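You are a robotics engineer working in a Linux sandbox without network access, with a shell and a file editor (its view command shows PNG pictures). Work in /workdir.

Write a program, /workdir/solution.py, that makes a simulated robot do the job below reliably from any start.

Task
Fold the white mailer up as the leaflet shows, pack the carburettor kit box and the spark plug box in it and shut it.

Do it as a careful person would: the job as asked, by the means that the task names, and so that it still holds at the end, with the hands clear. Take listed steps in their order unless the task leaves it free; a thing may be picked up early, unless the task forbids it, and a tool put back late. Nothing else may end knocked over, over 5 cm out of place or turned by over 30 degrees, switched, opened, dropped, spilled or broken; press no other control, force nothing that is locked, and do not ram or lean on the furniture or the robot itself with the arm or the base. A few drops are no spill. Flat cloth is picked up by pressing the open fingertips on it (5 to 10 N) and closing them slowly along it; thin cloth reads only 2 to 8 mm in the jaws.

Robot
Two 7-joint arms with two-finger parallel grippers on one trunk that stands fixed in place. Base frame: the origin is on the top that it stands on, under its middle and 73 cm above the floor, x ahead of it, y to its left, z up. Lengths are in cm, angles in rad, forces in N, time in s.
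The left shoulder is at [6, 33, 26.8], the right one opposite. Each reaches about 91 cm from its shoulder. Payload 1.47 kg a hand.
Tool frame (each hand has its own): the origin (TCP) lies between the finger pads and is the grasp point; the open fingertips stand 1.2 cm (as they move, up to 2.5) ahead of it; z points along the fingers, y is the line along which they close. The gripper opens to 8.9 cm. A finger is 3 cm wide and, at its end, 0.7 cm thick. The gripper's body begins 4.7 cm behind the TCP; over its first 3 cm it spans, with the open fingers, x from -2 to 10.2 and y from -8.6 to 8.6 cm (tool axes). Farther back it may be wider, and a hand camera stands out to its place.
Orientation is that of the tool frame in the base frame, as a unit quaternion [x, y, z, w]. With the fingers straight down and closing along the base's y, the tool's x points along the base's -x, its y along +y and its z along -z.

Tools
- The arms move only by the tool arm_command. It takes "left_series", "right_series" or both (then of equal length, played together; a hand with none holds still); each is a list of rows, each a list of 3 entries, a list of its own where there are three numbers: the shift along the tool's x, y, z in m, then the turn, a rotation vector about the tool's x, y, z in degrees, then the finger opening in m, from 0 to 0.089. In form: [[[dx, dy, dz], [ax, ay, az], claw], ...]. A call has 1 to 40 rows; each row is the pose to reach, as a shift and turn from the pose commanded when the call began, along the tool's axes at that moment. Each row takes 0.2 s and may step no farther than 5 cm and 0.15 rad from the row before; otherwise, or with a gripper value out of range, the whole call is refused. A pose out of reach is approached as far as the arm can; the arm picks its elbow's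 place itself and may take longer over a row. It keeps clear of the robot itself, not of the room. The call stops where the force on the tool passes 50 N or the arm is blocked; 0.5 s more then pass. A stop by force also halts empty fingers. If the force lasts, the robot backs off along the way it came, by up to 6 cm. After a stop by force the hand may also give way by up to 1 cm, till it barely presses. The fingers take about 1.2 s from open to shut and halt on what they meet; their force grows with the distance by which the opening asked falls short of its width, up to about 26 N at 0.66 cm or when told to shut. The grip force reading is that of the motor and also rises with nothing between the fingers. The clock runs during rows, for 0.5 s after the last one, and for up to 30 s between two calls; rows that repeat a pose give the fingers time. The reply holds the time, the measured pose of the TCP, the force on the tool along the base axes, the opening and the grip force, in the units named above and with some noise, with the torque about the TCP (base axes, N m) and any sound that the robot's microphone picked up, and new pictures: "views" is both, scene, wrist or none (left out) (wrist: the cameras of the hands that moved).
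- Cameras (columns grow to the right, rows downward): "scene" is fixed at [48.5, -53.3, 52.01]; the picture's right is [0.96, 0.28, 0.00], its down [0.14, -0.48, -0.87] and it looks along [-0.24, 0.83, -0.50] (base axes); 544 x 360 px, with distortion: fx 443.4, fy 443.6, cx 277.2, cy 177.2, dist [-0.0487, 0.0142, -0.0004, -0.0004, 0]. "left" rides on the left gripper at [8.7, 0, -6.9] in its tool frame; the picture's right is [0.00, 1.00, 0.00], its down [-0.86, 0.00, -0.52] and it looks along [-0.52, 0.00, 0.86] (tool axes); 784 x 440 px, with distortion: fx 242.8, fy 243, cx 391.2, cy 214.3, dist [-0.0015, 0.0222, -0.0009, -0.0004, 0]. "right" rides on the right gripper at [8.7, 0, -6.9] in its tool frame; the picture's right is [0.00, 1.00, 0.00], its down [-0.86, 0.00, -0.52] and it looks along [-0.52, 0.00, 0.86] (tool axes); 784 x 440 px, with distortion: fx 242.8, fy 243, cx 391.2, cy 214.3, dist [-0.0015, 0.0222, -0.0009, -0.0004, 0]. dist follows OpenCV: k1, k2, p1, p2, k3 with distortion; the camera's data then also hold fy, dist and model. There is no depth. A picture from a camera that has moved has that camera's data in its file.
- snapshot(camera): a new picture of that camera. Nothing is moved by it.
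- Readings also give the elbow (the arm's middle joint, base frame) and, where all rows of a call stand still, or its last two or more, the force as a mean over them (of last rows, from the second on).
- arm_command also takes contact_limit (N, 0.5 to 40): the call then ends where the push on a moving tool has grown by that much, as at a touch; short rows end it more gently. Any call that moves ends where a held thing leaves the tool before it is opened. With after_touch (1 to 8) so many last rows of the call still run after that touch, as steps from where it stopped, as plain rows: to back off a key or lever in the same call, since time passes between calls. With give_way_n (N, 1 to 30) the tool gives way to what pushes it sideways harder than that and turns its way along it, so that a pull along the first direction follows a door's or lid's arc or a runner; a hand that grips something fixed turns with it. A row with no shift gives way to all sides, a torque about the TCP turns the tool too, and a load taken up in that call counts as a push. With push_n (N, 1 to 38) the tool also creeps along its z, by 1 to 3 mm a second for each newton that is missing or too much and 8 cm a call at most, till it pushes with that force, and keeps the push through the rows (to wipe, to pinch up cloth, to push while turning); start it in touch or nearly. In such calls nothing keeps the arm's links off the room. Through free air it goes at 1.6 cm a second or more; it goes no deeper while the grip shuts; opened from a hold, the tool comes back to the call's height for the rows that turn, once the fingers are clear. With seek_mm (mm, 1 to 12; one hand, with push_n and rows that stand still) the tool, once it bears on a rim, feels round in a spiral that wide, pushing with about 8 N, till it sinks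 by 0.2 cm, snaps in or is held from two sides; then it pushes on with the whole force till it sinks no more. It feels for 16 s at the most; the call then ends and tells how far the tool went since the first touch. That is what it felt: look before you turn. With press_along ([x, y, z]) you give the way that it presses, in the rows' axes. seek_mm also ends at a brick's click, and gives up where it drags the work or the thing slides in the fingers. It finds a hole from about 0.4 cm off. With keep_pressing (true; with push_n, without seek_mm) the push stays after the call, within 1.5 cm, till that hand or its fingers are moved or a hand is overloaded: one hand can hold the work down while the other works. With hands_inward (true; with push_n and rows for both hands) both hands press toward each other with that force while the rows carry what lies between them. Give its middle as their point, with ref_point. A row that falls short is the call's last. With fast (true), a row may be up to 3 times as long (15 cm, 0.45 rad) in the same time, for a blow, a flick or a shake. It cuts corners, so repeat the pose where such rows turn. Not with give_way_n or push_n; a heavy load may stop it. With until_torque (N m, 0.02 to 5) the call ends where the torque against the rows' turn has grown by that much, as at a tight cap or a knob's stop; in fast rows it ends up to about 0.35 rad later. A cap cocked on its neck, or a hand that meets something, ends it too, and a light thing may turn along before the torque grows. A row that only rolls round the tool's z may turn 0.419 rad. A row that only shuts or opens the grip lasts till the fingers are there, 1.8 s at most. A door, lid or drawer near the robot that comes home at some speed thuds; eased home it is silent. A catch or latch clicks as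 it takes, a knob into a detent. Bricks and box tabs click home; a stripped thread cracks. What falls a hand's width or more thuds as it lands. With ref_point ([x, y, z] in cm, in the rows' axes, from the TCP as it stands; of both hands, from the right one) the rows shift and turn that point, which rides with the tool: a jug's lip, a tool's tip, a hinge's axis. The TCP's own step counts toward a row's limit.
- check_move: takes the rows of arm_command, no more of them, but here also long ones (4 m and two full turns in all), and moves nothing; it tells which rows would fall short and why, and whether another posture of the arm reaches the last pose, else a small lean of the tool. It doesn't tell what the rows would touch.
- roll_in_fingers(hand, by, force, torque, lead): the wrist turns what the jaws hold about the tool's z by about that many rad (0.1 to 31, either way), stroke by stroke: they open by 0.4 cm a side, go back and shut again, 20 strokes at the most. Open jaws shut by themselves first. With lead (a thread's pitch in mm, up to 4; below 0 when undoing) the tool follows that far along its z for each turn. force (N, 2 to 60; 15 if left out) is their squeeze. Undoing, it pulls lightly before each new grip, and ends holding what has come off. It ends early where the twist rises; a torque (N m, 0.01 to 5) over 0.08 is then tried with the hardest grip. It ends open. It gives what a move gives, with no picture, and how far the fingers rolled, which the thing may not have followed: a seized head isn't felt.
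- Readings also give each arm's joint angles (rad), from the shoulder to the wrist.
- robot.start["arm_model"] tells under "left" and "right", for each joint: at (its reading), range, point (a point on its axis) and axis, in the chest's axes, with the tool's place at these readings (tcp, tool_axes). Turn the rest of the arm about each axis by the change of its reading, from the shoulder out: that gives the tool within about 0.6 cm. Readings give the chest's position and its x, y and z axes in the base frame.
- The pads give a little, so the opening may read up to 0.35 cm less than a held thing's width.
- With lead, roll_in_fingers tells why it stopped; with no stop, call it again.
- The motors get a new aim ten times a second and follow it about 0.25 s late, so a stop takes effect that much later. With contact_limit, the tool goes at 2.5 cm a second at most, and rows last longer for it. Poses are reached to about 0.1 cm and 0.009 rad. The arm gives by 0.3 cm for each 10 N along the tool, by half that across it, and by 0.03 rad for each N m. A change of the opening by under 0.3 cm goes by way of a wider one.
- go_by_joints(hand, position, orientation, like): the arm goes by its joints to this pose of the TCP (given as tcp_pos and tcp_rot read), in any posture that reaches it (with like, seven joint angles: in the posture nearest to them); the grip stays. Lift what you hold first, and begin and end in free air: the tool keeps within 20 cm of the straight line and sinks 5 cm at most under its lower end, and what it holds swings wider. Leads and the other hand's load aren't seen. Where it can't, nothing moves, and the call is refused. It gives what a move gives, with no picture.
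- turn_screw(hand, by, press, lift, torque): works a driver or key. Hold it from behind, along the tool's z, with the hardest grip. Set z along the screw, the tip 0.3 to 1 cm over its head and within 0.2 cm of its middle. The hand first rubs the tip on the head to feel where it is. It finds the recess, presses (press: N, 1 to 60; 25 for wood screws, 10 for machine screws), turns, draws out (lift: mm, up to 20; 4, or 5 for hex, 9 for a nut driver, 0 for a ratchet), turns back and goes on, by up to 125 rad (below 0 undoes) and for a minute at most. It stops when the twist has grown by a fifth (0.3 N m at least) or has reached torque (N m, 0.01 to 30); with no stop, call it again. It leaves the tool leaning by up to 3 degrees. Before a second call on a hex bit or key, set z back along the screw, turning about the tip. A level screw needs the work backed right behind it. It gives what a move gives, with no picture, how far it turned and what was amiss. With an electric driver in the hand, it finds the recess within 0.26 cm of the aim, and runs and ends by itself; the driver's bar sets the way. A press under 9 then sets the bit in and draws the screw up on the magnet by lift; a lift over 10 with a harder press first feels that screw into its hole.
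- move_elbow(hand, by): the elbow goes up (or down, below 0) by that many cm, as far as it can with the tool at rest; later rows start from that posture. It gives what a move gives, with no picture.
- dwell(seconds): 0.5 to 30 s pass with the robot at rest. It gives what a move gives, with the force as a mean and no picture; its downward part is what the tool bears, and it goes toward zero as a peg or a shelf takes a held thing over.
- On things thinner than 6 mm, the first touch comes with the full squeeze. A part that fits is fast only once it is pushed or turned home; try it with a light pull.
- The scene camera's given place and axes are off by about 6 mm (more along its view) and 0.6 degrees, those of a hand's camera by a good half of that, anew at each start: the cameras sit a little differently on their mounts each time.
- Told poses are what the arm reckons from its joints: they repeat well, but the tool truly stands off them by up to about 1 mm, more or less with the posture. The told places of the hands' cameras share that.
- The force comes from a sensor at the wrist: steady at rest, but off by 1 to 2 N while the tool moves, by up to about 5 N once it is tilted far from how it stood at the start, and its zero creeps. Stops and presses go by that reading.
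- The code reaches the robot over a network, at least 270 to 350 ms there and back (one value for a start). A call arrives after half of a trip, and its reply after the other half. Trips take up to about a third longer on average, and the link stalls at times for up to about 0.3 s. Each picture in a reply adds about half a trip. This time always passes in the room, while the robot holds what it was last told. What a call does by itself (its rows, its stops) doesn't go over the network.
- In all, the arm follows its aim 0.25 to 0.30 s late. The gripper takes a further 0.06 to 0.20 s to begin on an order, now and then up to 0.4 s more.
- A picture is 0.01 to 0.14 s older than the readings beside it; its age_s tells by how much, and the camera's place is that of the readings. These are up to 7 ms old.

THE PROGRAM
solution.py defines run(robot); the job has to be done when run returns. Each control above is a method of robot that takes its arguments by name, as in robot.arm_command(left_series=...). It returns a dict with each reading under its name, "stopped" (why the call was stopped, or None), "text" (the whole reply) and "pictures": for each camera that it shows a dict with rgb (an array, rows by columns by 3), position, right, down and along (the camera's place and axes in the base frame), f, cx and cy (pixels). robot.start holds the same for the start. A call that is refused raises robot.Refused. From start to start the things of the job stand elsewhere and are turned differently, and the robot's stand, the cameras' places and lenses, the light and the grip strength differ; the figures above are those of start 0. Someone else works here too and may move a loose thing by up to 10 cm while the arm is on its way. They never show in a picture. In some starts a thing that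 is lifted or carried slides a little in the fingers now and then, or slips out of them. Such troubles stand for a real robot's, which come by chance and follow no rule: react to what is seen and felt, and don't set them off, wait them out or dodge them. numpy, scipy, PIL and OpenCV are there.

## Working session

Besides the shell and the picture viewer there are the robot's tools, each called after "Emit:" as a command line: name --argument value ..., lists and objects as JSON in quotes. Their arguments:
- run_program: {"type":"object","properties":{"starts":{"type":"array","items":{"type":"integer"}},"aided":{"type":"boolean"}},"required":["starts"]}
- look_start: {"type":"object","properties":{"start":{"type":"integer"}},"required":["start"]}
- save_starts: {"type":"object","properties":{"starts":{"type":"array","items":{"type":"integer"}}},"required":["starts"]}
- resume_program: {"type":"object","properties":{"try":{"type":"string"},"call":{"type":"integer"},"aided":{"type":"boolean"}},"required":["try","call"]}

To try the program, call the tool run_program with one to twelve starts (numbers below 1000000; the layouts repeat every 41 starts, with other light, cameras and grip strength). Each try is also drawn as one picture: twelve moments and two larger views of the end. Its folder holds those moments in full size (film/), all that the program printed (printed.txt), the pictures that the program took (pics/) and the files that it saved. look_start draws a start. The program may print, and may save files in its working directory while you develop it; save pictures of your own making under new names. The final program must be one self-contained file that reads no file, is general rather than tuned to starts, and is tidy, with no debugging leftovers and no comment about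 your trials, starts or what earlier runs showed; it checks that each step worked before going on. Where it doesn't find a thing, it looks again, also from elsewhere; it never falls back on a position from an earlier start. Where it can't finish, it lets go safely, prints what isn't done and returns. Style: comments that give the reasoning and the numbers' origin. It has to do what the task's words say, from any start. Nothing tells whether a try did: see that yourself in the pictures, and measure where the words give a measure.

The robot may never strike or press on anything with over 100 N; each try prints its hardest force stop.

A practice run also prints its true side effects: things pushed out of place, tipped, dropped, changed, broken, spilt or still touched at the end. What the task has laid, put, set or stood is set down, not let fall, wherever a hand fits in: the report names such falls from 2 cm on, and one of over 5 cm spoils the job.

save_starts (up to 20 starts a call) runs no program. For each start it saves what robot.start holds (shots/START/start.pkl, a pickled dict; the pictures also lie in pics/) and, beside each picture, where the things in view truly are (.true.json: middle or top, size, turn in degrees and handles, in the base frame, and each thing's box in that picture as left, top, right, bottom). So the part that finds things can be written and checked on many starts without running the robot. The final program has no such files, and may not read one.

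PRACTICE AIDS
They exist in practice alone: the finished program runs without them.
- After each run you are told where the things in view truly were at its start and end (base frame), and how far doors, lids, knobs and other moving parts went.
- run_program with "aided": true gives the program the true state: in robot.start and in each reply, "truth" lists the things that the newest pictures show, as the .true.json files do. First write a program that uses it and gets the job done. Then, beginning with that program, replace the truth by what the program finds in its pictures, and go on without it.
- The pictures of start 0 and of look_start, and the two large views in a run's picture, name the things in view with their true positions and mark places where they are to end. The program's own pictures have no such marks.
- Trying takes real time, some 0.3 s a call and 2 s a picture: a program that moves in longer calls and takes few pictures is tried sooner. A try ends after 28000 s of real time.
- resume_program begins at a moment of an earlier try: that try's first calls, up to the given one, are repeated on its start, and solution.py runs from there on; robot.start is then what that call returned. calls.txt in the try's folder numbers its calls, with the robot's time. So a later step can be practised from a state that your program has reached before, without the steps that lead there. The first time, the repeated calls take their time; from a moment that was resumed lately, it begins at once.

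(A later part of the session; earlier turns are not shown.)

Emit:
run_program --starts '[64,51,79,61,63,69,70,74,75,78,80,53]' --aided false

```text
start 64: the program ran to its end; ended at 1281 s after 444 calls; force stops 0; side effects: none; picture: runs/077_start64/film.png
truly, at the start (base frame, cm): white mailer middle [9.6, 15.1, 0.2], turned -82.0 degrees; carburettor kit box middle [26.8, -1.5, 0.9], turned 13.0 degrees; white mailer inside top [10.0, 15.2, 0.3], turned -82.0 degrees; spark plug box middle [6.1, 65.6, 1.1], turned 146.0 degrees; leaflet middle [52.3, 22.5, 13.3], turned -99.0 degrees; white mailer tuck flap middle [33.6, 18.7, 0.2], turned to -0.0 degrees (shut 90.0, open 0.0); white mailer right lid wing middle [27.4, 7.1, 0.2], turned to 0.0 degrees (shut 90.0, open 0.0); white mailer lid middle [25.9, 17.5, 0.2], turned to -0.0 degrees (shut 90.0, open 0.0); white mailer left lid wing middle [24.3, 27.9, 0.2], turned to 0.0 degrees (shut 90.0, open 0.0); white mailer right back ear middle [19.3, 5.2, 0.2], turned to 0.0 degrees (shut 90.0, open 0.0); white mailer back wall middle [17.8, 16.3, 0.2], turned to -0.0 degrees (shut 90.0, open 0.0); white mailer left back ear middle [16.0, 27.4, 0.2], turned to 0.0 degrees (shut 90.0, open 0.0); grease tin middle [67.0, -19.0, 3.1], turned -90.0 degrees
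truly, at the end (base frame, cm): hand cleaner tin middle [66.0, -31.0, 5.0], turned -90.0 degrees; blue t-shirt middle [33.3, -35.2, 4.8], its own corners (two of the hem, then the upper outer ends) [[42.7, -34.4, 0.8], [32.3, -37.1, 0.6], [41.4, -22.3, 1.6], [40.2, -41.2, 0.5]], the middle of its top edge [22.3, -32.0, 0.9], 12% lying open; washing basket middle [32.5, -33.0, 4.3], turned -90.0 degrees; grinding paste tin middle [63.0, -42.0, 2.4], turned -90.0 degrees; grease tin middle [67.0, -19.0, 3.1], turned -90.0 degrees; leaflet middle [52.9, 22.2, 13.3], turned -98.0 degrees; white mailer right wall top middle [23.2, 9.4, 6.5], turned to 90.5 degrees (shut 90.0, open 0.0); white mailer right front ear middle [26.4, 9.5, 3.4], turned to 89.4 degrees (shut 90.0, open 0.0); white mailer right outer wall middle [23.2, 9.7, 3.3], turned to 89.6 degrees (shut 90.0, open 0.0); white mailer right inner wall middle [23.3, 9.0, 3.4], turned to 88.9 degrees (shut 90.0, open 0.0); white mailer right lid wing middle [23.1, 8.6, 3.9], turned to 89.0 degrees (shut 90.0, open 0.0); white mailer left front ear middle [27.1, -8.5, 3.4], turned to 89.4 degrees (shut 90.0, open 0.0); white mailer left wall top middle [24.0, -8.6, 6.4], turned to 93.2 degrees (shut 90.0, open 0.0); white mailer left outer wall middle [24.0, -9.0, 3.3], turned to 89.6 degrees (shut 90.0, open 0.0); white mailer left inner wall middle [23.9, -8.3, 3.4], turned to 86.2 degrees (shut 90.0, open 0.0); white mailer left lid wing middle [23.8, -7.9, 3.9], turned to 89.0 degrees (shut 90.0, open 0.0)
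truly, parts that move: white mailer tuck flap turns from 90 (shut) to 0 (open) degrees: -0 at the start, -0.5 to 113.1 on the way, 88 at the end; white mailer right lid wing turns from 90 (shut) to 0 (open) degrees: 0 at the start, -0.1 to 92.7 on the way, 89 at the end; white mailer lid turns from 90 (shut) to 0 (open) degrees: -0 at the start, -0 to 91.5 on the way, 91.4 at the end; white mailer left lid wing turns from 90 (shut) to 0 (open) degrees: 0 at the start, 0 to 91.7 on the way, 89 at the end; white mailer right back ear turns from 90 (shut) to 0 (open) degrees: 0 at the start, 0 to 167 on the way, 89.5 at the end; white mailer back wall turns from 90 (shut) to 0 (open) degrees: -0 at the start, -0 to 139.4 on the way, 91.2 at the end; white mailer left back ear turns from 90 (shut) to 0 (open) degrees: 0 at the start, -3 to 167.1 on the way, 89.5 at the end; white mailer left outer wall turns from 90 (shut) to 0 (open) degrees: -0 at the start, -2.3 to 90.5 on the way, 89.6 at the end
Trouble: the front wall did not come up.
Trouble: the front wall did not come up.
The mailer is folded, packed and shut.

start 51: the program ran to its end; ended at 969 s after 380 calls; force stops 0; side effects: none; picture: runs/077_start51/film.png
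truly, at the start (base frame, cm): white mailer middle [14.8, -1.2, 0.2], turned -80.0 degrees; carburettor kit box middle [21.2, -31.5, 0.9], turned 37.0 degrees; white mailer inside top [15.2, -1.1, 0.3], turned -80.0 degrees; spark plug box middle [23.3, 43.4, 1.1], turned 4.0 degrees; leaflet middle [51.9, 5.0, 13.3], turned -85.0 degrees; white mailer right lid wing middle [32.8, -8.7, 0.2], turned to 0.0 degrees (shut 90.0, open 0.0); white mailer tuck flap middle [38.7, 3.0, 0.2], turned to -0.0 degrees (shut 90.0, open 0.0); white mailer lid middle [31.0, 1.6, 0.2], turned to -0.0 degrees (shut 90.0, open 0.0); white mailer right back ear middle [24.8, -10.9, 0.2], turned to 0.0 degrees (shut 90.0, open 0.0); white mailer left lid wing middle [29.2, 12.0, 0.2], turned to 0.0 degrees (shut 90.0, open 0.0); white mailer left back ear middle [20.9, 11.3, 0.2], turned to 0.0 degrees (shut 90.0, open 0.0); white mailer back wall middle [23.0, 0.2, 0.2], turned to -0.0 degrees (shut 90.0, open 0.0); white mailer right wall top middle [17.6, -17.0, 0.2], turned to -0.0 degrees (shut 90.0, open 0.0); white mailer right inner wall middle [18.2, -20.3, 0.2], turned to -0.0 degrees (shut 90.0, open 0.0); white mailer right outer wall middle [17.0, -13.5, 0.2], turned to -0.0 degrees (shut 90.0, open 0.0); white mailer left outer wall middle [12.7, 11.1, 0.2], turned to -0.0 degrees (shut 90.0, open 0.0)
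truly, at the end (base frame, cm): grease tin middle [67.0, -39.0, 3.1], turned -90.0 degrees; white mailer right wall top middle [23.2, 9.4, 6.5], turned to 88.9 degrees (shut 90.0, open 0.0); white mailer right front ear middle [26.5, 9.5, 3.4], turned to 89.4 degrees (shut 90.0, open 0.0); hand cleaner tin middle [66.0, -51.0, 5.0], turned -90.0 degrees; white mailer right outer wall middle [23.2, 9.7, 3.3], turned to 89.6 degrees (shut 90.0, open 0.0); white mailer right inner wall middle [23.2, 9.0, 3.4], turned to 90.5 degrees (shut 90.0, open 0.0); white mailer right lid wing middle [23.1, 8.6, 3.9], turned to 89.0 degrees (shut 90.0, open 0.0); washing basket middle [32.5, -53.0, 4.3], turned -90.0 degrees; blue t-shirt middle [33.3, -55.2, 4.8], its own corners (two of the hem, then the upper outer ends) [[42.7, -54.4, 0.8], [32.3, -57.1, 0.6], [41.4, -42.3, 1.6], [40.3, -61.2, 0.5]], the middle of its top edge [22.3, -52.0, 0.9], 12% lying open; white mailer left front ear middle [27.0, -8.5, 3.4], turned to 89.5 degrees (shut 90.0, open 0.0); white mailer left wall top middle [23.8, -8.6, 6.4], turned to 91.2 degrees (shut 90.0, open 0.0); leaflet middle [52.6, 5.4, 13.3], turned -85.0 degrees; white mailer left outer wall middle [23.8, -9.0, 3.3], turned to 89.6 degrees (shut 90.0, open 0.0); white mailer left inner wall middle [23.8, -8.2, 3.4], turned to 88.2 degrees (shut 90.0, open 0.0); white mailer lid middle [23.5, 0.4, 6.2], turned to 91.4 degrees (shut 90.0, open 0.0); white mailer front wall middle [29.0, 0.6, 3.3], turned to 83.8 degrees (shut 90.0, open 0.0)
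truly, parts that move: white mailer right lid wing turns from 90 (shut) to 0 (open) degrees: 0 at the start, -0.2 to 91.8 on the way, 89 at the end; white mailer tuck flap turns from 90 (shut) to 0 (open) degrees: -0 at the start, -0 to 111.6 on the way, 88 at the end; white mailer lid turns from 90 (shut) to 0 (open) degrees: -0 at the start, -0 to 91.5 on the way, 91.4 at the end; white mailer right back ear turns from 90 (shut) to 0 (open) degrees: 0 at the start, 0 to 172 on the way, 89.5 at the end; white mailer left lid wing turns from 90 (shut) to 0 (open) degrees: 0 at the start, 0 to 92 on the way, 89 at the end; white mailer left back ear turns from 90 (shut) to 0 (open) degrees: 0 at the start, -3.6 to 170.5 on the way, 89.5 at the end; white mailer back wall turns from 90 (shut) to 0 (open) degrees: -0 at the start, -0 to 139.8 on the way, 91.2 at the end; white mailer right wall top turns from 90 (shut) to 0 (open) degrees: -0 at the start, -0.1 to 94.9 on the way, 88.9 at the end
Trouble: a finger ran into the side wall.
The mailer is folded, packed and shut.

start 79: the program ran to its end; ended at 1105 s after 431 calls; force stops 1, the hardest at 63 N; side effects: none; picture: runs/077_start79/film.png
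truly, at the start (base frame, cm): white mailer middle [15.4, 14.7, 0.2], turned -61.0 degrees; carburettor kit box middle [12.8, -7.5, 0.9], turned 166.0 degrees; white mailer inside top [15.7, 14.9, 0.3], turned -61.0 degrees; spark plug box middle [13.7, 61.0, 1.1], turned -87.0 degrees; leaflet middle [52.1, 15.8, 13.3], turned -99.0 degrees; white mailer right lid wing middle [34.8, 13.4, 0.2], turned to 0.0 degrees (shut 90.0, open 0.0); white mailer right back ear middle [27.9, 8.8, 0.2], turned to 0.0 degrees (shut 90.0, open 0.0); white mailer right inner wall middle [24.6, -2.3, 0.2], turned to -0.0 degrees (shut 90.0, open 0.0); white mailer right wall top middle [23.0, 0.7, 0.2], turned to -0.0 degrees (shut 90.0, open 0.0); white mailer right outer wall middle [21.3, 3.8, 0.2], turned to -0.0 degrees (shut 90.0, open 0.0); grease tin middle [67.0, -19.0, 3.1], turned -90.0 degrees; white mailer tuck flap middle [36.6, 26.3, 0.2], turned to -0.0 degrees (shut 90.0, open 0.0); white mailer lid middle [29.8, 22.6, 0.2], turned to -0.0 degrees (shut 90.0, open 0.0); white mailer back wall middle [22.7, 18.7, 0.2], turned to -0.0 degrees (shut 90.0, open 0.0)
truly, at the end (base frame, cm): hand cleaner tin middle [66.0, -31.0, 5.0], turned -90.0 degrees; blue t-shirt middle [33.3, -35.3, 4.8], its own corners (two of the hem, then the upper outer ends) [[42.7, -34.4, 0.8], [32.3, -37.2, 0.6], [41.4, -22.4, 1.6], [40.2, -41.2, 0.5]], the middle of its top edge [22.3, -32.0, 0.9], 12% lying open; washing basket middle [32.5, -33.0, 4.3], turned -90.0 degrees; grinding paste tin middle [63.0, -42.0, 2.4], turned -90.0 degrees; grease tin middle [67.0, -19.0, 3.1], turned -90.0 degrees; white mailer right wall top middle [23.5, 9.9, 6.5], turned to 89.2 degrees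 (shut 90.0, open 0.0); white mailer right front ear middle [26.7, 9.9, 3.4], turned to 89.4 degrees (shut 90.0, open 0.0); white mailer right outer wall middle [23.5, 10.2, 3.3], turned to 89.6 degrees (shut 90.0, open 0.0); leaflet middle [53.0, 16.0, 13.3], turned -96.0 degrees; white mailer right inner wall middle [23.5, 9.5, 3.4], turned to 90.2 degrees (shut 90.0, open 0.0); white mailer right lid wing middle [23.4, 9.1, 3.9], turned to 89.0 degrees (shut 90.0, open 0.0); white mailer left front ear middle [27.0, -8.1, 3.4], turned to 89.5 degrees (shut 90.0, open 0.0); white mailer left wall top middle [23.8, -8.2, 6.4], turned to 92.1 degrees (shut 90.0, open 0.0); white mailer left outer wall middle [23.8, -8.5, 3.3], turned to 89.6 degrees (shut 90.0, open 0.0); white mailer lid middle [23.6, 0.8, 6.2], turned to 91.4 degrees (shut 90.0, open 0.0); white mailer left inner wall middle [23.8, -7.8, 3.4], turned to 87.3 degrees (shut 90.0, open 0.0)
truly, parts that move: white mailer right lid wing turns from 90 (shut) to 0 (open) degrees: 0 at the start, -0.4 to 91.8 on the way, 89 at the end; white mailer right back ear turns from 90 (shut) to 0 (open) degrees: 0 at the start, 0 to 172 on the way, 89.5 at the end; white mailer right inner wall turns from 90 (shut) to 0 (open) degrees: -0 at the start, -0 to 109.3 on the way, 90.2 at the end; white mailer right wall top turns from 90 (shut) to 0 (open) degrees: -0 at the start, -0.2 to 94.2 on the way, 89.2 at the end; white mailer right outer wall turns from 90 (shut) to 0 (open) degrees: -0 at the start, -0 to 90.6 on the way, 89.6 at the end; white mailer tuck flap turns from 90 (shut) to 0 (open) degrees: -0 at the start, -0.8 to 112 on the way, 88 at the end; white mailer lid turns from 90 (shut) to 0 (open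) degrees: -0 at the start, -0 to 91.5 on the way, 91.4 at the end; white mailer back wall turns from 90 (shut) to 0 (open) degrees: -0 at the start, -0 to 140 on the way, 91.2 at the end
Trouble: stopped in row 9 (left hand): the force on the tool passed its limit at 63 N (the readings are from after the stop); the commanded pose is now the measured one.
The mailer is folded, packed and shut.

start 61: the program ran to its end; ended at 664 s after 265 calls; force stops 0; side effects: none; picture: runs/077_start61/film.png
truly, at the start (base frame, cm): white mailer middle [21.0, 15.8, 0.2], turned 100.0 degrees; carburettor kit box middle [31.6, 56.8, 0.9], turned -19.0 degrees; white mailer inside top [20.6, 15.8, 0.3], turned 100.0 degrees; spark plug box middle [6.4, -18.6, 1.1], turned -138.0 degrees; white mailer left front ear middle [31.0, 6.2, 0.2], turned to -0.0 degrees (shut 90.0, open 0.0); white mailer left inner wall middle [24.4, -3.3, 0.2], turned to -0.0 degrees (shut 90.0, open 0.0); white mailer left wall top middle [23.8, 0.1, 0.2], turned to -0.0 degrees (shut 90.0, open 0.0); white mailer front wall middle [29.2, 17.3, 0.2], turned to 0.0 degrees (shut 90.0, open 0.0); white mailer left outer wall middle [23.2, 3.5, 0.2], turned to -0.0 degrees (shut 90.0, open 0.0); white mailer left back ear middle [15.0, 3.3, 0.2], turned to 0.0 degrees (shut 90.0, open 0.0); white mailer right front ear middle [27.1, 28.3, 0.2], turned to -0.0 degrees (shut 90.0, open 0.0); white mailer right inner wall middle [17.6, 34.9, 0.2], turned to -0.0 degrees (shut 90.0, open 0.0); white mailer back wall middle [12.8, 14.4, 0.2], turned to -0.0 degrees (shut 90.0, open 0.0); white mailer right wall top middle [18.2, 31.6, 0.2], turned to -0.0 degrees (shut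 90.0, open 0.0)
truly, at the end (base frame, cm): white mailer left wall top middle [27.0, -12.4, 6.4], turned to 93.1 degrees (shut 90.0, open 0.0); white mailer left outer wall middle [27.0, -12.7, 3.3], turned to 89.6 degrees (shut 90.0, open 0.0); white mailer left front ear middle [30.2, -12.4, 3.4], turned to 89.4 degrees (shut 90.0, open 0.0); white mailer left lid wing middle [26.9, -11.6, 3.9], turned to 89.0 degrees (shut 90.0, open 0.0); white mailer left inner wall middle [27.0, -12.0, 3.4], turned to 86.3 degrees (shut 90.0, open 0.0); white mailer right wall top middle [27.1, 5.6, 6.5], turned to 90.9 degrees (shut 90.0, open 0.0); white mailer right outer wall middle [27.1, 6.0, 3.3], turned to 89.6 degrees (shut 90.0, open 0.0); white mailer right front ear middle [30.3, 5.6, 3.4], turned to 89.4 degrees (shut 90.0, open 0.0); white mailer right inner wall middle [27.1, 5.3, 3.4], turned to 88.5 degrees (shut 90.0, open 0.0); white mailer right lid wing middle [27.0, 4.9, 3.9], turned to 89.0 degrees (shut 90.0, open 0.0); white mailer lid middle [27.0, -3.4, 6.2], turned to 91.4 degrees (shut 90.0, open 0.0); white mailer front wall middle [32.5, -3.4, 3.3], turned to 84.3 degrees (shut 90.0, open 0.0); white mailer tuck flap middle [32.0, -3.4, 3.2], turned to 88.0 degrees (shut 90.0, open 0.0); white mailer back wall middle [22.0, -3.3, 3.3], turned to 91.2 degrees (shut 90.0, open 0.0); blue tray middle [5.5, -59.0, 1.8], turned 90.0 degrees
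truly, parts that move: white mailer left front ear turns from 90 (shut) to 0 (open) degrees: -0 at the start, -0 to 167.6 on the way, 89.4 at the end; white mailer left inner wall turns from 90 (shut) to 0 (open) degrees: -0 at the start, -0 to 108.7 on the way, 86.3 at the end; white mailer left wall top turns from 90 (shut) to 0 (open) degrees: -0 at the start, -0 to 98.3 on the way, 93.1 at the end; white mailer front wall turns from 90 (shut) to 0 (open) degrees: 0 at the start, -24 to 112.2 on the way, 84.3 at the end; white mailer left outer wall turns from 90 (shut) to 0 (open) degrees: -0 at the start, -2.9 to 90.5 on the way, 89.6 at the end; white mailer left back ear turns from 90 (shut) to 0 (open) degrees: 0 at the start, -3.4 to 164.8 on the way, 89.5 at the end; white mailer right front ear turns from 90 (shut) to 0 (open) degrees: -0 at the start, -0 to 171.2 on the way, 89.4 at the end; white mailer right inner wall turns from 90 (shut) to 0 (open) degrees: -0 at the start, -0 to 109.3 on the way, 88.5 at the end
The mailer is folded, packed and shut.

start 63: the program ran to its end; ended at 642 s after 278 calls; force stops 0; side effects: none; picture: runs/077_start63/film.png
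truly, at the start (base frame, cm): white mailer middle [22.2, 12.2, 0.2], turned 86.0 degrees; carburettor kit box middle [14.5, 49.8, 0.9], turned 30.0 degrees; white mailer inside top [21.8, 12.3, 0.3], turned 86.0 degrees; spark plug box middle [11.8, -18.1, 1.1], turned 29.0 degrees; blue t-shirt middle [-3.3, 75.3, 4.8], its own corners (two of the hem, then the upper outer ends) [[-12.7, 74.4, 0.8], [-2.2, 77.2, 0.6], [-11.3, 62.4, 1.6], [-10.2, 81.2, 0.5]], the middle of its top edge [7.7, 72.0, 0.9], 12% lying open; white mailer left front ear middle [29.5, 0.4, 0.2], turned to -0.0 degrees (shut 90.0, open 0.0); white mailer front wall middle [30.4, 11.6, 0.2], turned to 0.0 degrees (shut 90.0, open 0.0); washing basket middle [-2.5, 73.0, 4.3], turned 90.0 degrees; white mailer left outer wall middle [21.3, -0.2, 0.2], turned to -0.0 degrees (shut 90.0, open 0.0); white mailer left wall top middle [21.0, -3.7, 0.2], turned to -0.0 degrees (shut 90.0, open 0.0); white mailer right front ear middle [31.1, 22.9, 0.2], turned to -0.0 degrees (shut 90.0, open 0.0); white mailer left inner wall middle [20.8, -7.1, 0.2], turned to -0.0 degrees (shut 90.0, open 0.0); white mailer left back ear middle [13.2, 1.6, 0.2], turned to 0.0 degrees (shut 90.0, open 0.0); white mailer right outer wall middle [23.1, 24.7, 0.2], turned to -0.0 degrees (shut 90.0, open 0.0); white mailer back wall middle [13.9, 12.9, 0.2], turned to -0.0 degrees (shut 90.0, open 0.0); white mailer right wall top middle [23.4, 28.2, 0.2], turned to -0.0 degrees (shut 90.0, open 0.0)
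truly, at the end (base frame, cm): white mailer left wall top middle [27.1, -12.6, 6.4], turned to 92.5 degrees (shut 90.0, open 0.0); white mailer left outer wall middle [27.1, -12.9, 3.3], turned to 89.6 degrees (shut 90.0, open 0.0); white mailer left front ear middle [30.3, -12.5, 3.4], turned to 89.4 degrees (shut 90.0, open 0.0); white mailer left lid wing middle [27.0, -11.8, 3.9], turned to 88.8 degrees (shut 90.0, open 0.0); white mailer left inner wall middle [27.1, -12.2, 3.4], turned to 87.0 degrees (shut 90.0, open 0.0); white mailer right wall top middle [27.0, 5.5, 6.5], turned to 90.9 degrees (shut 90.0, open 0.0); white mailer right outer wall middle [27.0, 5.8, 3.3], turned to 89.6 degrees (shut 90.0, open 0.0); white mailer right front ear middle [30.2, 5.5, 3.4], turned to 89.4 degrees (shut 90.0, open 0.0); white mailer lid middle [27.0, -3.5, 6.2], turned to 91.4 degrees (shut 90.0, open 0.0); white mailer right inner wall middle [27.0, 5.1, 3.4], turned to 88.5 degrees (shut 90.0, open 0.0); white mailer right lid wing middle [26.9, 4.7, 3.9], turned to 89.0 degrees (shut 90.0, open 0.0); white mailer front wall middle [32.5, -3.5, 3.3], turned to 84.3 degrees (shut 90.0, open 0.0); white mailer tuck flap middle [32.0, -3.5, 3.2], turned to 88.0 degrees (shut 90.0, open 0.0); white mailer back wall middle [22.0, -3.6, 3.3], turned to 91.2 degrees (shut 90.0, open 0.0)
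truly, parts that move: white mailer left front ear turns from 90 (shut) to 0 (open) degrees: -0 at the start, -0 to 169.8 on the way, 89.4 at the end; white mailer front wall turns from 90 (shut) to 0 (open) degrees: 0 at the start, -23.3 to 111.9 on the way, 84.3 at the end; white mailer left outer wall turns from 90 (shut) to 0 (open) degrees: -0 at the start, -2.5 to 90.5 on the way, 89.6 at the end; white mailer left wall top turns from 90 (shut) to 0 (open) degrees: -0 at the start, -0 to 96 on the way, 92.5 at the end; white mailer right front ear turns from 90 (shut) to 0 (open) degrees: -0 at the start, -0 to 164.2 on the way, 89.4 at the end; white mailer left inner wall turns from 90 (shut) to 0 (open) degrees: -0 at the start, -0 to 109.4 on the way, 87 at the end; white mailer left back ear turns from 90 (shut) to 0 (open) degrees: 0 at the start, -3.2 to 168.9 on the way, 89.5 at the end; white mailer right outer wall turns from 90 (shut) to 0 (open) degrees: -0 at the start, -0.2 to 90.5 on the way, 89.6 at the end
The mailer is folded, packed and shut.

start 69: the program ran to its end; ended at 662 s after 286 calls; force stops 0; side effects: none; picture: runs/077_start69/film.png
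truly, at the start (base frame, cm): white mailer middle [20.3, 9.1, 0.2], turned 122.0 degrees; carburettor kit box middle [23.8, 29.7, 0.9], turned -94.0 degrees; white mailer inside top [19.9, 8.9, 0.3], turned 122.0 degrees; spark plug box middle [19.9, -21.5, 1.1], turned 35.0 degrees; white mailer left front ear middle [33.1, 3.8, 0.2], turned to -0.0 degrees (shut 90.0, open 0.0); white mailer left inner wall middle [30.4, -7.4, 0.2], turned to -0.0 degrees (shut 90.0, open 0.0); white mailer left wall top middle [28.7, -4.5, 0.2], turned to -0.0 degrees (shut 90.0, open 0.0); white mailer left outer wall middle [26.8, -1.5, 0.2], turned to -0.0 degrees (shut 90.0, open 0.0); white mailer front wall middle [27.3, 13.5, 0.2], turned to 0.0 degrees (shut 90.0, open 0.0); white mailer left back ear middle [19.2, -4.7, 0.2], turned to 0.0 degrees (shut 90.0, open 0.0); white mailer right front ear middle [21.3, 23.0, 0.2], turned to -0.0 degrees (shut 90.0, open 0.0); white mailer back wall middle [13.2, 4.8, 0.2], turned to -0.0 degrees (shut 90.0, open 0.0); white mailer left lid wing middle [11.8, -8.4, 0.2], turned to 0.0 degrees (shut 90.0, open 0.0); white mailer right outer wall middle [13.7, 19.8, 0.2], turned to -0.0 degrees (shut 90.0, open 0.0); white mailer right wall top middle [11.9, 22.7, 0.2], turned to -0.0 degrees (shut 90.0, open 0.0); white mailer right inner wall middle [10.1, 25.6, 0.2], turned to 0.0 degrees (shut 90.0, open 0.0)
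truly, at the end (base frame, cm): white mailer left wall top middle [27.2, -12.0, 6.4], turned to 93.1 degrees (shut 90.0, open 0.0); white mailer left outer wall middle [27.2, -12.3, 3.3], turned to 89.6 degrees (shut 90.0, open 0.0); white mailer left front ear middle [30.4, -11.9, 3.4], turned to 89.4 degrees (shut 90.0, open 0.0); white mailer left lid wing middle [27.0, -11.2, 3.9], turned to 88.6 degrees (shut 90.0, open 0.0); white mailer left inner wall middle [27.2, -11.7, 3.4], turned to 86.7 degrees (shut 90.0, open 0.0); white mailer right wall top middle [26.8, 6.0, 6.5], turned to 90.3 degrees (shut 90.0, open 0.0); white mailer right outer wall middle [26.8, 6.4, 3.3], turned to 89.6 degrees (shut 90.0, open 0.0); white mailer right front ear middle [30.0, 6.1, 3.4], turned to 89.4 degrees (shut 90.0, open 0.0); white mailer right inner wall middle [26.8, 5.6, 3.4], turned to 89.1 degrees (shut 90.0, open 0.0); white mailer right lid wing middle [26.7, 5.2, 3.9], turned to 89.0 degrees (shut 90.0, open 0.0); white mailer lid middle [27.0, -3.0, 6.2], turned to 91.4 degrees (shut 90.0, open 0.0); white mailer front wall middle [32.5, -2.9, 3.3], turned to 84.4 degrees (shut 90.0, open 0.0); white mailer tuck flap middle [31.9, -2.9, 3.2], turned to 88.0 degrees (shut 90.0, open 0.0); white mailer back wall middle [21.9, -3.1, 3.3], turned to 91.2 degrees (shut 90.0, open 0.0); washing basket middle [2.5, 58.0, 4.3], turned 90.0 degrees; blue t-shirt middle [1.7, 60.3, 4.8], its own corners (two of the hem, then the upper outer ends) [[-7.7, 59.4, 0.8], [2.8, 62.2, 0.6], [-6.3, 47.4, 1.6], [-5.2, 66.2, 0.5]], the middle of its top edge [12.7, 57.0, 0.9], 12% lying open
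truly, parts that move: white mailer left front ear turns from 90 (shut) to 0 (open) degrees: -0 at the start, -0 to 167.9 on the way, 89.4 at the end; white mailer left inner wall turns from 90 (shut) to 0 (open) degrees: -0 at the start, -0 to 109.9 on the way, 86.7 at the end; white mailer left wall top turns from 90 (shut) to 0 (open) degrees: -0 at the start, -0 to 98.4 on the way, 93.1 at the end; white mailer left outer wall turns from 90 (shut) to 0 (open) degrees: -0 at the start, -2.5 to 90.6 on the way, 89.6 at the end; white mailer front wall turns from 90 (shut) to 0 (open) degrees: 0 at the start, -23.7 to 112 on the way, 84.4 at the end; white mailer left back ear turns from 90 (shut) to 0 (open) degrees: 0 at the start, -3.5 to 167.9 on the way, 89.5 at the end; white mailer right front ear turns from 90 (shut) to 0 (open) degrees: -0 at the start, -0 to 169.6 on the way, 89.4 at the end; white mailer back wall turns from 90 (shut) to 0 (open) degrees: -0 at the start, -0 to 139.8 on the way, 91.2 at the end
The mailer is folded, packed and shut.

start 70: the program ran to its end; ended at 642 s after 264 calls; force stops 0; side effects: none; picture: runs/077_start70/film.png
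truly, at the start (base frame, cm): white mailer middle [19.4, -3.2, 0.2], turned 91.0 degrees; carburettor kit box middle [29.0, 36.7, 0.9], turned -117.0 degrees; white mailer inside top [19.0, -3.3, 0.3], turned 91.0 degrees; spark plug box middle [34.1, -21.1, 1.1], turned 41.0 degrees; white mailer left front ear middle [27.8, -14.3, 0.2], turned to -0.0 degrees (shut 90.0, open 0.0); white mailer front wall middle [27.6, -3.0, 0.2], turned to 0.0 degrees (shut 90.0, open 0.0); white mailer right front ear middle [27.2, 8.2, 0.2], turned to -0.0 degrees (shut 90.0, open 0.0); white mailer left outer wall middle [19.7, -15.7, 0.2], turned to -0.0 degrees (shut 90.0, open 0.0); white mailer left wall top middle [19.7, -19.2, 0.2], turned to -0.0 degrees (shut 90.0, open 0.0); white mailer right inner wall middle [18.9, 16.1, 0.2], turned to -0.0 degrees (shut 90.0, open 0.0); white mailer left inner wall middle [19.8, -22.6, 0.2], turned to -0.0 degrees (shut 90.0, open 0.0); white mailer right wall top middle [19.0, 12.7, 0.2], turned to -0.0 degrees (shut 90.0, open 0.0); white mailer right outer wall middle [19.1, 9.3, 0.2], turned to -0.0 degrees (shut 90.0, open 0.0); white mailer right back ear middle [10.9, 7.8, 0.2], turned to 0.0 degrees (shut 90.0, open 0.0); white mailer left back ear middle [11.5, -14.7, 0.2], turned to 0.0 degrees (shut 90.0, open 0.0); white mailer back wall middle [11.0, -3.4, 0.2], turned to -0.0 degrees (shut 90.0, open 0.0)
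truly, at the end (base frame, cm): white mailer left wall top middle [27.2, -11.9, 6.4], turned to 92.9 degrees (shut 90.0, open 0.0); white mailer left outer wall middle [27.2, -12.3, 3.3], turned to 89.6 degrees (shut 90.0, open 0.0); white mailer left front ear middle [30.4, -11.9, 3.4], turned to 89.4 degrees (shut 90.0, open 0.0); white mailer left lid wing middle [27.0, -11.1, 3.9], turned to 89.0 degrees (shut 90.0, open 0.0); white mailer left inner wall middle [27.2, -11.5, 3.4], turned to 86.5 degrees (shut 90.0, open 0.0); white mailer right wall top middle [27.3, 6.1, 6.5], turned to 90.2 degrees (shut 90.0, open 0.0); white mailer right outer wall middle [27.3, 6.5, 3.3], turned to 89.6 degrees (shut 90.0, open 0.0); white mailer right front ear middle [30.5, 6.1, 3.4], turned to 89.4 degrees (shut 90.0, open 0.0); white mailer right inner wall middle [27.3, 5.7, 3.4], turned to 89.3 degrees (shut 90.0, open 0.0); white mailer right lid wing middle [27.1, 5.3, 3.9], turned to 88.9 degrees (shut 90.0, open 0.0); white mailer lid middle [27.2, -2.9, 6.2], turned to 91.4 degrees (shut 90.0, open 0.0); white mailer front wall middle [32.7, -2.9, 3.3], turned to 84.2 degrees (shut 90.0, open 0.0); white mailer tuck flap middle [32.1, -2.9, 3.2], turned to 88.0 degrees (shut 90.0, open 0.0); white mailer back wall middle [22.1, -2.9, 3.3], turned to 91.2 degrees (shut 90.0, open 0.0); washing basket middle [2.5, 58.0, 4.3], turned 90.0 degrees; blue t-shirt middle [1.7, 60.3, 4.8], its own corners (two of the hem, then the upper outer ends) [[-7.7, 59.4, 0.8], [2.8, 62.2, 0.6], [-6.3, 47.4, 1.6], [-5.2, 66.2, 0.5]], the middle of its top edge [12.7, 57.0, 0.9], 12% lying open
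truly, parts that move: white mailer left front ear turns from 90 (shut) to 0 (open) degrees: -0 at the start, -0 to 167.6 on the way, 89.4 at the end; white mailer front wall turns from 90 (shut) to 0 (open) degrees: 0 at the start, -22.4 to 112 on the way, 84.2 at the end; white mailer right front ear turns from 90 (shut) to 0 (open) degrees: -0 at the start, -0 to 164.7 on the way, 89.4 at the end; white mailer left outer wall turns from 90 (shut) to 0 (open) degrees: -0 at the start, -2.7 to 90.5 on the way, 89.6 at the end; white mailer left wall top turns from 90 (shut) to 0 (open) degrees: -0 at the start, -0 to 99 on the way, 92.9 at the end; white mailer right inner wall turns from 90 (shut) to 0 (open) degrees: -0 at the start, -0 to 109.7 on the way, 89.3 at the end; white mailer left inner wall turns from 90 (shut) to 0 (open) degrees: -0 at the start, -0 to 109.3 on the way, 86.5 at the end; white mailer right wall top turns from 90 (shut) to 0 (open) degrees: -0 at the start, -0 to 98.2 on the way, 90.2 at the end
The mailer is folded, packed and shut.

start 74: the program ran to its end; ended at 662 s after 278 calls; force stops 0; side effects: none; picture: runs/077_start74/film.png
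truly, at the start (base frame, cm): white mailer middle [21.5, 17.9, 0.2], turned 82.0 degrees; carburettor kit box middle [19.5, 53.9, 0.9], turned -68.0 degrees; white mailer inside top [21.1, 17.9, 0.3], turned 82.0 degrees; spark plug box middle [20.3, -18.8, 1.1], turned 175.0 degrees; blue t-shirt middle [-3.3, 70.3, 4.8], its own corners (two of the hem, then the upper outer ends) [[-12.7, 69.4, 0.8], [-2.2, 72.2, 0.6], [-11.3, 57.4, 1.6], [-10.2, 76.2, 0.5]], the middle of its top edge [7.7, 67.0, 0.9], 12% lying open; washing basket middle [-2.5, 68.0, 4.3], turned 90.0 degrees; white mailer left front ear middle [28.0, 5.6, 0.2], turned to -0.0 degrees (shut 90.0, open 0.0); white mailer front wall middle [29.7, 16.7, 0.2], turned to 0.0 degrees (shut 90.0, open 0.0); white mailer left outer wall middle [19.7, 5.5, 0.2], turned to -0.0 degrees (shut 90.0, open 0.0); white mailer left wall top middle [19.2, 2.1, 0.2], turned to -0.0 degrees (shut 90.0, open 0.0); white mailer right front ear middle [31.2, 27.9, 0.2], turned to -0.0 degrees (shut 90.0, open 0.0); white mailer left inner wall middle [18.7, -1.3, 0.2], turned to -0.0 degrees (shut 90.0, open 0.0); white mailer left back ear middle [11.8, 7.9, 0.2], turned to 0.0 degrees (shut 90.0, open 0.0); white mailer right outer wall middle [23.3, 30.3, 0.2], turned to -0.0 degrees (shut 90.0, open 0.0); white mailer back wall middle [13.3, 19.1, 0.2], turned to -0.0 degrees (shut 90.0, open 0.0); white mailer right wall top middle [23.8, 33.7, 0.2], turned to -0.0 degrees (shut 90.0, open 0.0)
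truly, at the end (base frame, cm): white mailer left wall top middle [27.1, -12.4, 6.4], turned to 93.6 degrees (shut 90.0, open 0.0); white mailer left outer wall middle [27.1, -12.7, 3.3], turned to 89.6 degrees (shut 90.0, open 0.0); white mailer left front ear middle [30.3, -12.4, 3.4], turned to 89.4 degrees (shut 90.0, open 0.0); white mailer left lid wing middle [27.0, -11.6, 3.9], turned to 88.8 degrees (shut 90.0, open 0.0); white mailer left inner wall middle [27.1, -12.0, 3.3], turned to 86.0 degrees (shut 90.0, open 0.0); white mailer right wall top middle [27.2, 5.6, 6.4], turned to 91.2 degrees (shut 90.0, open 0.0); white mailer right outer wall middle [27.2, 6.0, 3.3], turned to 89.6 degrees (shut 90.0, open 0.0); white mailer right front ear middle [30.4, 5.6, 3.4], turned to 89.4 degrees (shut 90.0, open 0.0); white mailer right inner wall middle [27.2, 5.3, 3.4], turned to 88.2 degrees (shut 90.0, open 0.0); white mailer right lid wing middle [27.0, 4.9, 3.9], turned to 89.0 degrees (shut 90.0, open 0.0); white mailer lid middle [27.1, -3.4, 6.2], turned to 91.4 degrees (shut 90.0, open 0.0); white mailer front wall middle [32.6, -3.4, 3.3], turned to 84.6 degrees (shut 90.0, open 0.0); white mailer tuck flap middle [32.0, -3.4, 3.2], turned to 88.0 degrees (shut 90.0, open 0.0); white mailer back wall middle [22.1, -3.4, 3.3], turned to 91.2 degrees (shut 90.0, open 0.0)
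truly, parts that move: white mailer left front ear turns from 90 (shut) to 0 (open) degrees: -0 at the start, -0 to 170.4 on the way, 89.4 at the end; white mailer front wall turns from 90 (shut) to 0 (open) degrees: 0 at the start, -25.2 to 112.3 on the way, 84.6 at the end; white mailer left outer wall turns from 90 (shut) to 0 (open) degrees: -0 at the start, -2.7 to 90.6 on the way, 89.6 at the end; white mailer left wall top turns from 90 (shut) to 0 (open) degrees: -0 at the start, -0 to 98.5 on the way, 93.6 at the end; white mailer right front ear turns from 90 (shut) to 0 (open) degrees: -0 at the start, -0 to 166.2 on the way, 89.4 at the end; white mailer left inner wall turns from 90 (shut) to 0 (open) degrees: -0 at the start, -0 to 107 on the way, 86 at the end; white mailer left back ear turns from 90 (shut) to 0 (open) degrees: 0 at the start, -3.9 to 169.3 on the way, 89.5 at the end; white mailer right outer wall turns from 90 (shut) to 0 (open) degrees: -0 at the start, -0.1 to 90.5 on the way, 89.6 at the end
The mailer is folded, packed and shut.

start 75: the program ran to its end; ended at 733 s after 299 calls; force stops 0; side effects: none; picture: runs/077_start75/film.png
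truly, at the start (base frame, cm): white mailer middle [20.3, 24.3, 0.2], turned 104.0 degrees; carburettor kit box middle [21.0, 59.3, 0.9], turned 94.0 degrees; white mailer inside top [19.9, 24.2, 0.3], turned 104.0 degrees; spark plug box middle [11.8, -10.2, 1.1], turned 79.0 degrees; blue t-shirt middle [-3.3, 75.3, 4.8], its own corners (two of the hem, then the upper outer ends) [[-12.7, 74.4, 0.8], [-2.3, 77.2, 0.6], [-11.4, 62.4, 1.6], [-10.2, 81.2, 0.5]], the middle of its top edge [7.7, 72.0, 0.9], 12% lying open; washing basket middle [-2.5, 73.0, 4.3], turned 90.0 degrees; white mailer left front ear middle [30.9, 15.3, 0.2], turned to -0.0 degrees (shut 90.0, open 0.0); white mailer left inner wall middle [24.9, 5.5, 0.2], turned to -0.0 degrees (shut 90.0, open 0.0); white mailer left wall top middle [24.1, 8.8, 0.2], turned to -0.0 degrees (shut 90.0, open 0.0); white mailer left outer wall middle [23.2, 12.2, 0.2], turned to -0.0 degrees (shut 90.0, open 0.0); white mailer front wall middle [28.3, 26.3, 0.2], turned to 0.0 degrees (shut 90.0, open 0.0); white mailer left back ear middle [15.0, 11.5, 0.2], turned to 0.0 degrees (shut 90.0, open 0.0); white mailer right inner wall middle [15.7, 43.2, 0.2], turned to -0.0 degrees (shut 90.0, open 0.0); white mailer right wall top middle [16.5, 39.9, 0.2], turned to -0.0 degrees (shut 90.0, open 0.0)
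truly, at the end (base frame, cm): white mailer left wall top middle [27.1, -12.2, 6.4], turned to 92.8 degrees (shut 90.0, open 0.0); white mailer left outer wall middle [27.1, -12.5, 3.3], turned to 89.6 degrees (shut 90.0, open 0.0); white mailer left front ear middle [30.3, -12.2, 3.4], turned to 89.4 degrees (shut 90.0, open 0.0); white mailer left lid wing middle [26.9, -11.4, 3.9], turned to 88.8 degrees (shut 90.0, open 0.0); white mailer left inner wall middle [27.1, -11.8, 3.4], turned to 86.7 degrees (shut 90.0, open 0.0); white mailer right wall top middle [27.1, 5.9, 6.5], turned to 90.1 degrees (shut 90.0, open 0.0); white mailer right outer wall middle [27.1, 6.2, 3.3], turned to 89.6 degrees (shut 90.0, open 0.0); white mailer right front ear middle [30.3, 5.8, 3.4], turned to 89.4 degrees (shut 90.0, open 0.0); white mailer right inner wall middle [27.1, 5.5, 3.4], turned to 89.4 degrees (shut 90.0, open 0.0); white mailer right lid wing middle [27.0, 5.1, 3.9], turned to 88.9 degrees (shut 90.0, open 0.0); white mailer lid middle [27.1, -3.2, 6.2], turned to 91.4 degrees (shut 90.0, open 0.0); white mailer front wall middle [32.5, -3.2, 3.3], turned to 84.4 degrees (shut 90.0, open 0.0); white mailer tuck flap middle [32.0, -3.2, 3.2], turned to 88.0 degrees (shut 90.0, open 0.0); white mailer back wall middle [22.0, -3.2, 3.3], turned to 91.2 degrees (shut 90.0, open 0.0)
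truly, parts that move: white mailer left front ear turns from 90 (shut) to 0 (open) degrees: -0 at the start, -0 to 168.2 on the way, 89.4 at the end; white mailer left inner wall turns from 90 (shut) to 0 (open) degrees: -0 at the start, -0 to 109.6 on the way, 86.7 at the end; white mailer left wall top turns from 90 (shut) to 0 (open) degrees: -0 at the start, -0 to 98.5 on the way, 92.8 at the end; white mailer left outer wall turns from 90 (shut) to 0 (open) degrees: -0 at the start, -2.9 to 90.5 on the way, 89.6 at the end; white mailer front wall turns from 90 (shut) to 0 (open) degrees: 0 at the start, -24 to 112.2 on the way, 84.4 at the end; white mailer left back ear turns from 90 (shut) to 0 (open) degrees: 0 at the start, -3.1 to 168.3 on the way, 89.5 at the end; white mailer right inner wall turns from 90 (shut) to 0 (open) degrees: -0 at the start, -0 to 109.8 on the way, 89.4 at the end; white mailer right wall top turns from 90 (shut) to 0 (open) degrees: -0 at the start, -0 to 98.4 on the way, 90.1 at the end
The mailer is folded, packed and shut.

start 78: the program ran to its end; ended at 765 s after 308 calls; force stops 0; side effects: none; picture: runs/077_start78/film.png
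truly, at the start (base frame, cm): white mailer middle [22.7, 13.4, 0.2], turned 82.0 degrees; carburettor kit box middle [28.5, 46.0, 0.9], turned 134.0 degrees; white mailer inside top [22.3, 13.5, 0.3], turned 82.0 degrees; spark plug box middle [12.2, -19.3, 1.1], turned 24.0 degrees; blue t-shirt middle [-3.3, 75.3, 4.8], its own corners (two of the hem, then the upper outer ends) [[-12.7, 74.4, 0.8], [-2.2, 77.2, 0.6], [-11.3, 62.4, 1.6], [-10.2, 81.2, 0.5]], the middle of its top edge [7.7, 72.0, 0.9], 12% lying open; washing basket middle [-2.5, 73.0, 4.3], turned 90.0 degrees; white mailer left front ear middle [29.2, 1.1, 0.2], turned to -0.0 degrees (shut 90.0, open 0.0); white mailer front wall middle [30.9, 12.3, 0.2], turned to 0.0 degrees (shut 90.0, open 0.0); white mailer left outer wall middle [21.0, 1.0, 0.2], turned to -0.0 degrees (shut 90.0, open 0.0); white mailer right front ear middle [32.4, 23.4, 0.2], turned to -0.0 degrees (shut 90.0, open 0.0); white mailer left wall top middle [20.5, -2.4, 0.2], turned to -0.0 degrees (shut 90.0, open 0.0); white mailer left inner wall middle [20.0, -5.8, 0.2], turned to -0.0 degrees (shut 90.0, open 0.0)
truly, at the end (base frame, cm): white mailer left wall top middle [26.9, -12.6, 6.4], turned to 92.5 degrees (shut 90.0, open 0.0); white mailer left outer wall middle [26.9, -12.9, 3.3], turned to 89.6 degrees (shut 90.0, open 0.0); white mailer left front ear middle [30.1, -12.6, 3.4], turned to 89.4 degrees (shut 90.0, open 0.0); white mailer left lid wing middle [26.8, -11.8, 3.9], turned to 89.0 degrees (shut 90.0, open 0.0); white mailer left inner wall middle [26.9, -12.2, 3.4], turned to 86.8 degrees (shut 90.0, open 0.0); white mailer right wall top middle [27.0, 5.5, 6.5], turned to 90.7 degrees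 (shut 90.0, open 0.0); white mailer right outer wall middle [27.0, 5.8, 3.3], turned to 89.6 degrees (shut 90.0, open 0.0); white mailer right front ear middle [30.2, 5.4, 3.4], turned to 89.4 degrees (shut 90.0, open 0.0); white mailer lid middle [26.9, -3.6, 6.2], turned to 91.4 degrees (shut 90.0, open 0.0); white mailer right inner wall middle [27.0, 5.1, 3.4], turned to 88.7 degrees (shut 90.0, open 0.0); white mailer right lid wing middle [26.9, 4.7, 3.9], turned to 89.0 degrees (shut 90.0, open 0.0); white mailer front wall middle [32.4, -3.6, 3.3], turned to 84.1 degrees (shut 90.0, open 0.0); white mailer tuck flap middle [31.9, -3.6, 3.2], turned to 88.0 degrees (shut 90.0, open 0.0); white mailer back wall middle [21.9, -3.5, 3.3], turned to 91.2 degrees (shut 90.0, open 0.0)
truly, parts that move: white mailer left front ear turns from 90 (shut) to 0 (open) degrees: -0 at the start, -0 to 168.4 on the way, 89.4 at the end; white mailer front wall turns from 90 (shut) to 0 (open) degrees: 0 at the start, -23.1 to 111.8 on the way, 84.1 at the end; white mailer left outer wall turns from 90 (shut) to 0 (open) degrees: -0 at the start, -2.6 to 90.6 on the way, 89.6 at the end; white mailer right front ear turns from 90 (shut) to 0 (open) degrees: -0 at the start, -0 to 158.3 on the way, 89.4 at the end; white mailer left wall top turns from 90 (shut) to 0 (open) degrees: -0 at the start, -0.2 to 94.7 on the way, 92.5 at the end; white mailer left inner wall turns from 90 (shut) to 0 (open) degrees: -0 at the start, -0.1 to 109.4 on the way, 86.8 at the end; white mailer right inner wall turns from 90 (shut) to 0 (open) degrees: -0 at the start, -0 to 109.1 on the way, 88.7 at the end; white mailer right wall top turns from 90 (shut) to 0 (open) degrees: -0 at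 the start, -0 to 98.4 on the way, 90.7 at the end
Trouble: the front and back walls do not stand upright.
The mailer is folded, packed and shut.

start 80: the program ran to its end; ended at 584 s after 254 calls; force stops 0; side effects: none; picture: runs/077_start80/film.png
truly, at the start (base frame, cm): white mailer middle [20.9, 6.9, 0.2], turned 88.0 degrees; carburettor kit box middle [35.2, 35.0, 0.9], turned 178.0 degrees; white mailer inside top [20.5, 6.9, 0.3], turned 88.0 degrees; spark plug box middle [26.0, -21.6, 1.1], turned 90.0 degrees; white mailer left front ear middle [28.7, -4.6, 0.2], turned to -0.0 degrees (shut 90.0, open 0.0); white mailer right front ear middle [29.4, 17.9, 0.2], turned to -0.0 degrees (shut 90.0, open 0.0); white mailer right inner wall middle [21.5, 26.2, 0.2], turned to -0.0 degrees (shut 90.0, open 0.0); white mailer right wall top middle [21.4, 22.9, 0.2], turned to -0.0 degrees (shut 90.0, open 0.0); white mailer left wall top middle [20.4, -9.1, 0.2], turned to -0.0 degrees (shut 90.0, open 0.0); white mailer front wall middle [29.2, 6.6, 0.2], turned to 0.0 degrees (shut 90.0, open 0.0); white mailer left outer wall middle [20.5, -5.6, 0.2], turned to -0.0 degrees (shut 90.0, open 0.0); white mailer left inner wall middle [20.3, -12.5, 0.2], turned to -0.0 degrees (shut 90.0, open 0.0); white mailer right outer wall middle [21.3, 19.4, 0.2], turned to -0.0 degrees (shut 90.0, open 0.0); white mailer left back ear middle [12.4, -4.1, 0.2], turned to 0.0 degrees (shut 90.0, open 0.0); white mailer back wall middle [12.6, 7.2, 0.2], turned to -0.0 degrees (shut 90.0, open 0.0)
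truly, at the end (base frame, cm): white mailer left wall top middle [27.6, -12.5, 6.4], turned to 93.3 degrees (shut 90.0, open 0.0); white mailer left outer wall middle [27.6, -12.9, 3.3], turned to 89.6 degrees (shut 90.0, open 0.0); white mailer left front ear middle [30.8, -12.5, 3.4], turned to 89.4 degrees (shut 90.0, open 0.0); white mailer left lid wing middle [27.5, -11.8, 3.9], turned to 89.0 degrees (shut 90.0, open 0.0); white mailer left inner wall middle [27.6, -12.2, 3.3], turned to 86.1 degrees (shut 90.0, open 0.0); white mailer right wall top middle [27.6, 5.5, 6.4], turned to 91.2 degrees (shut 90.0, open 0.0); white mailer right outer wall middle [27.6, 5.8, 3.3], turned to 89.6 degrees (shut 90.0, open 0.0); white mailer right front ear middle [30.7, 5.5, 3.4], turned to 89.4 degrees (shut 90.0, open 0.0); white mailer lid middle [27.6, -3.5, 6.2], turned to 91.4 degrees (shut 90.0, open 0.0); white mailer right inner wall middle [27.6, 5.1, 3.4], turned to 88.1 degrees (shut 90.0, open 0.0); white mailer right lid wing middle [27.4, 4.7, 3.9], turned to 89.0 degrees (shut 90.0, open 0.0); white mailer tuck flap middle [32.5, -3.5, 3.2], turned to 88.0 degrees (shut 90.0, open 0.0); white mailer front wall middle [33.0, -3.5, 3.3], turned to 84.4 degrees (shut 90.0, open 0.0); white mailer back wall middle [22.5, -3.5, 3.3], turned to 91.2 degrees (shut 90.0, open 0.0); washing basket middle [2.5, 58.0, 4.3], turned 90.0 degrees; blue t-shirt middle [1.7, 60.3, 4.8], its own corners (two of the hem, then the upper outer ends) [[-7.7, 59.4, 0.8], [2.7, 62.2, 0.6], [-6.4, 47.4, 1.6], [-5.2, 66.2, 0.5]], the middle of its top edge [12.7, 57.0, 0.9], 12% lying open
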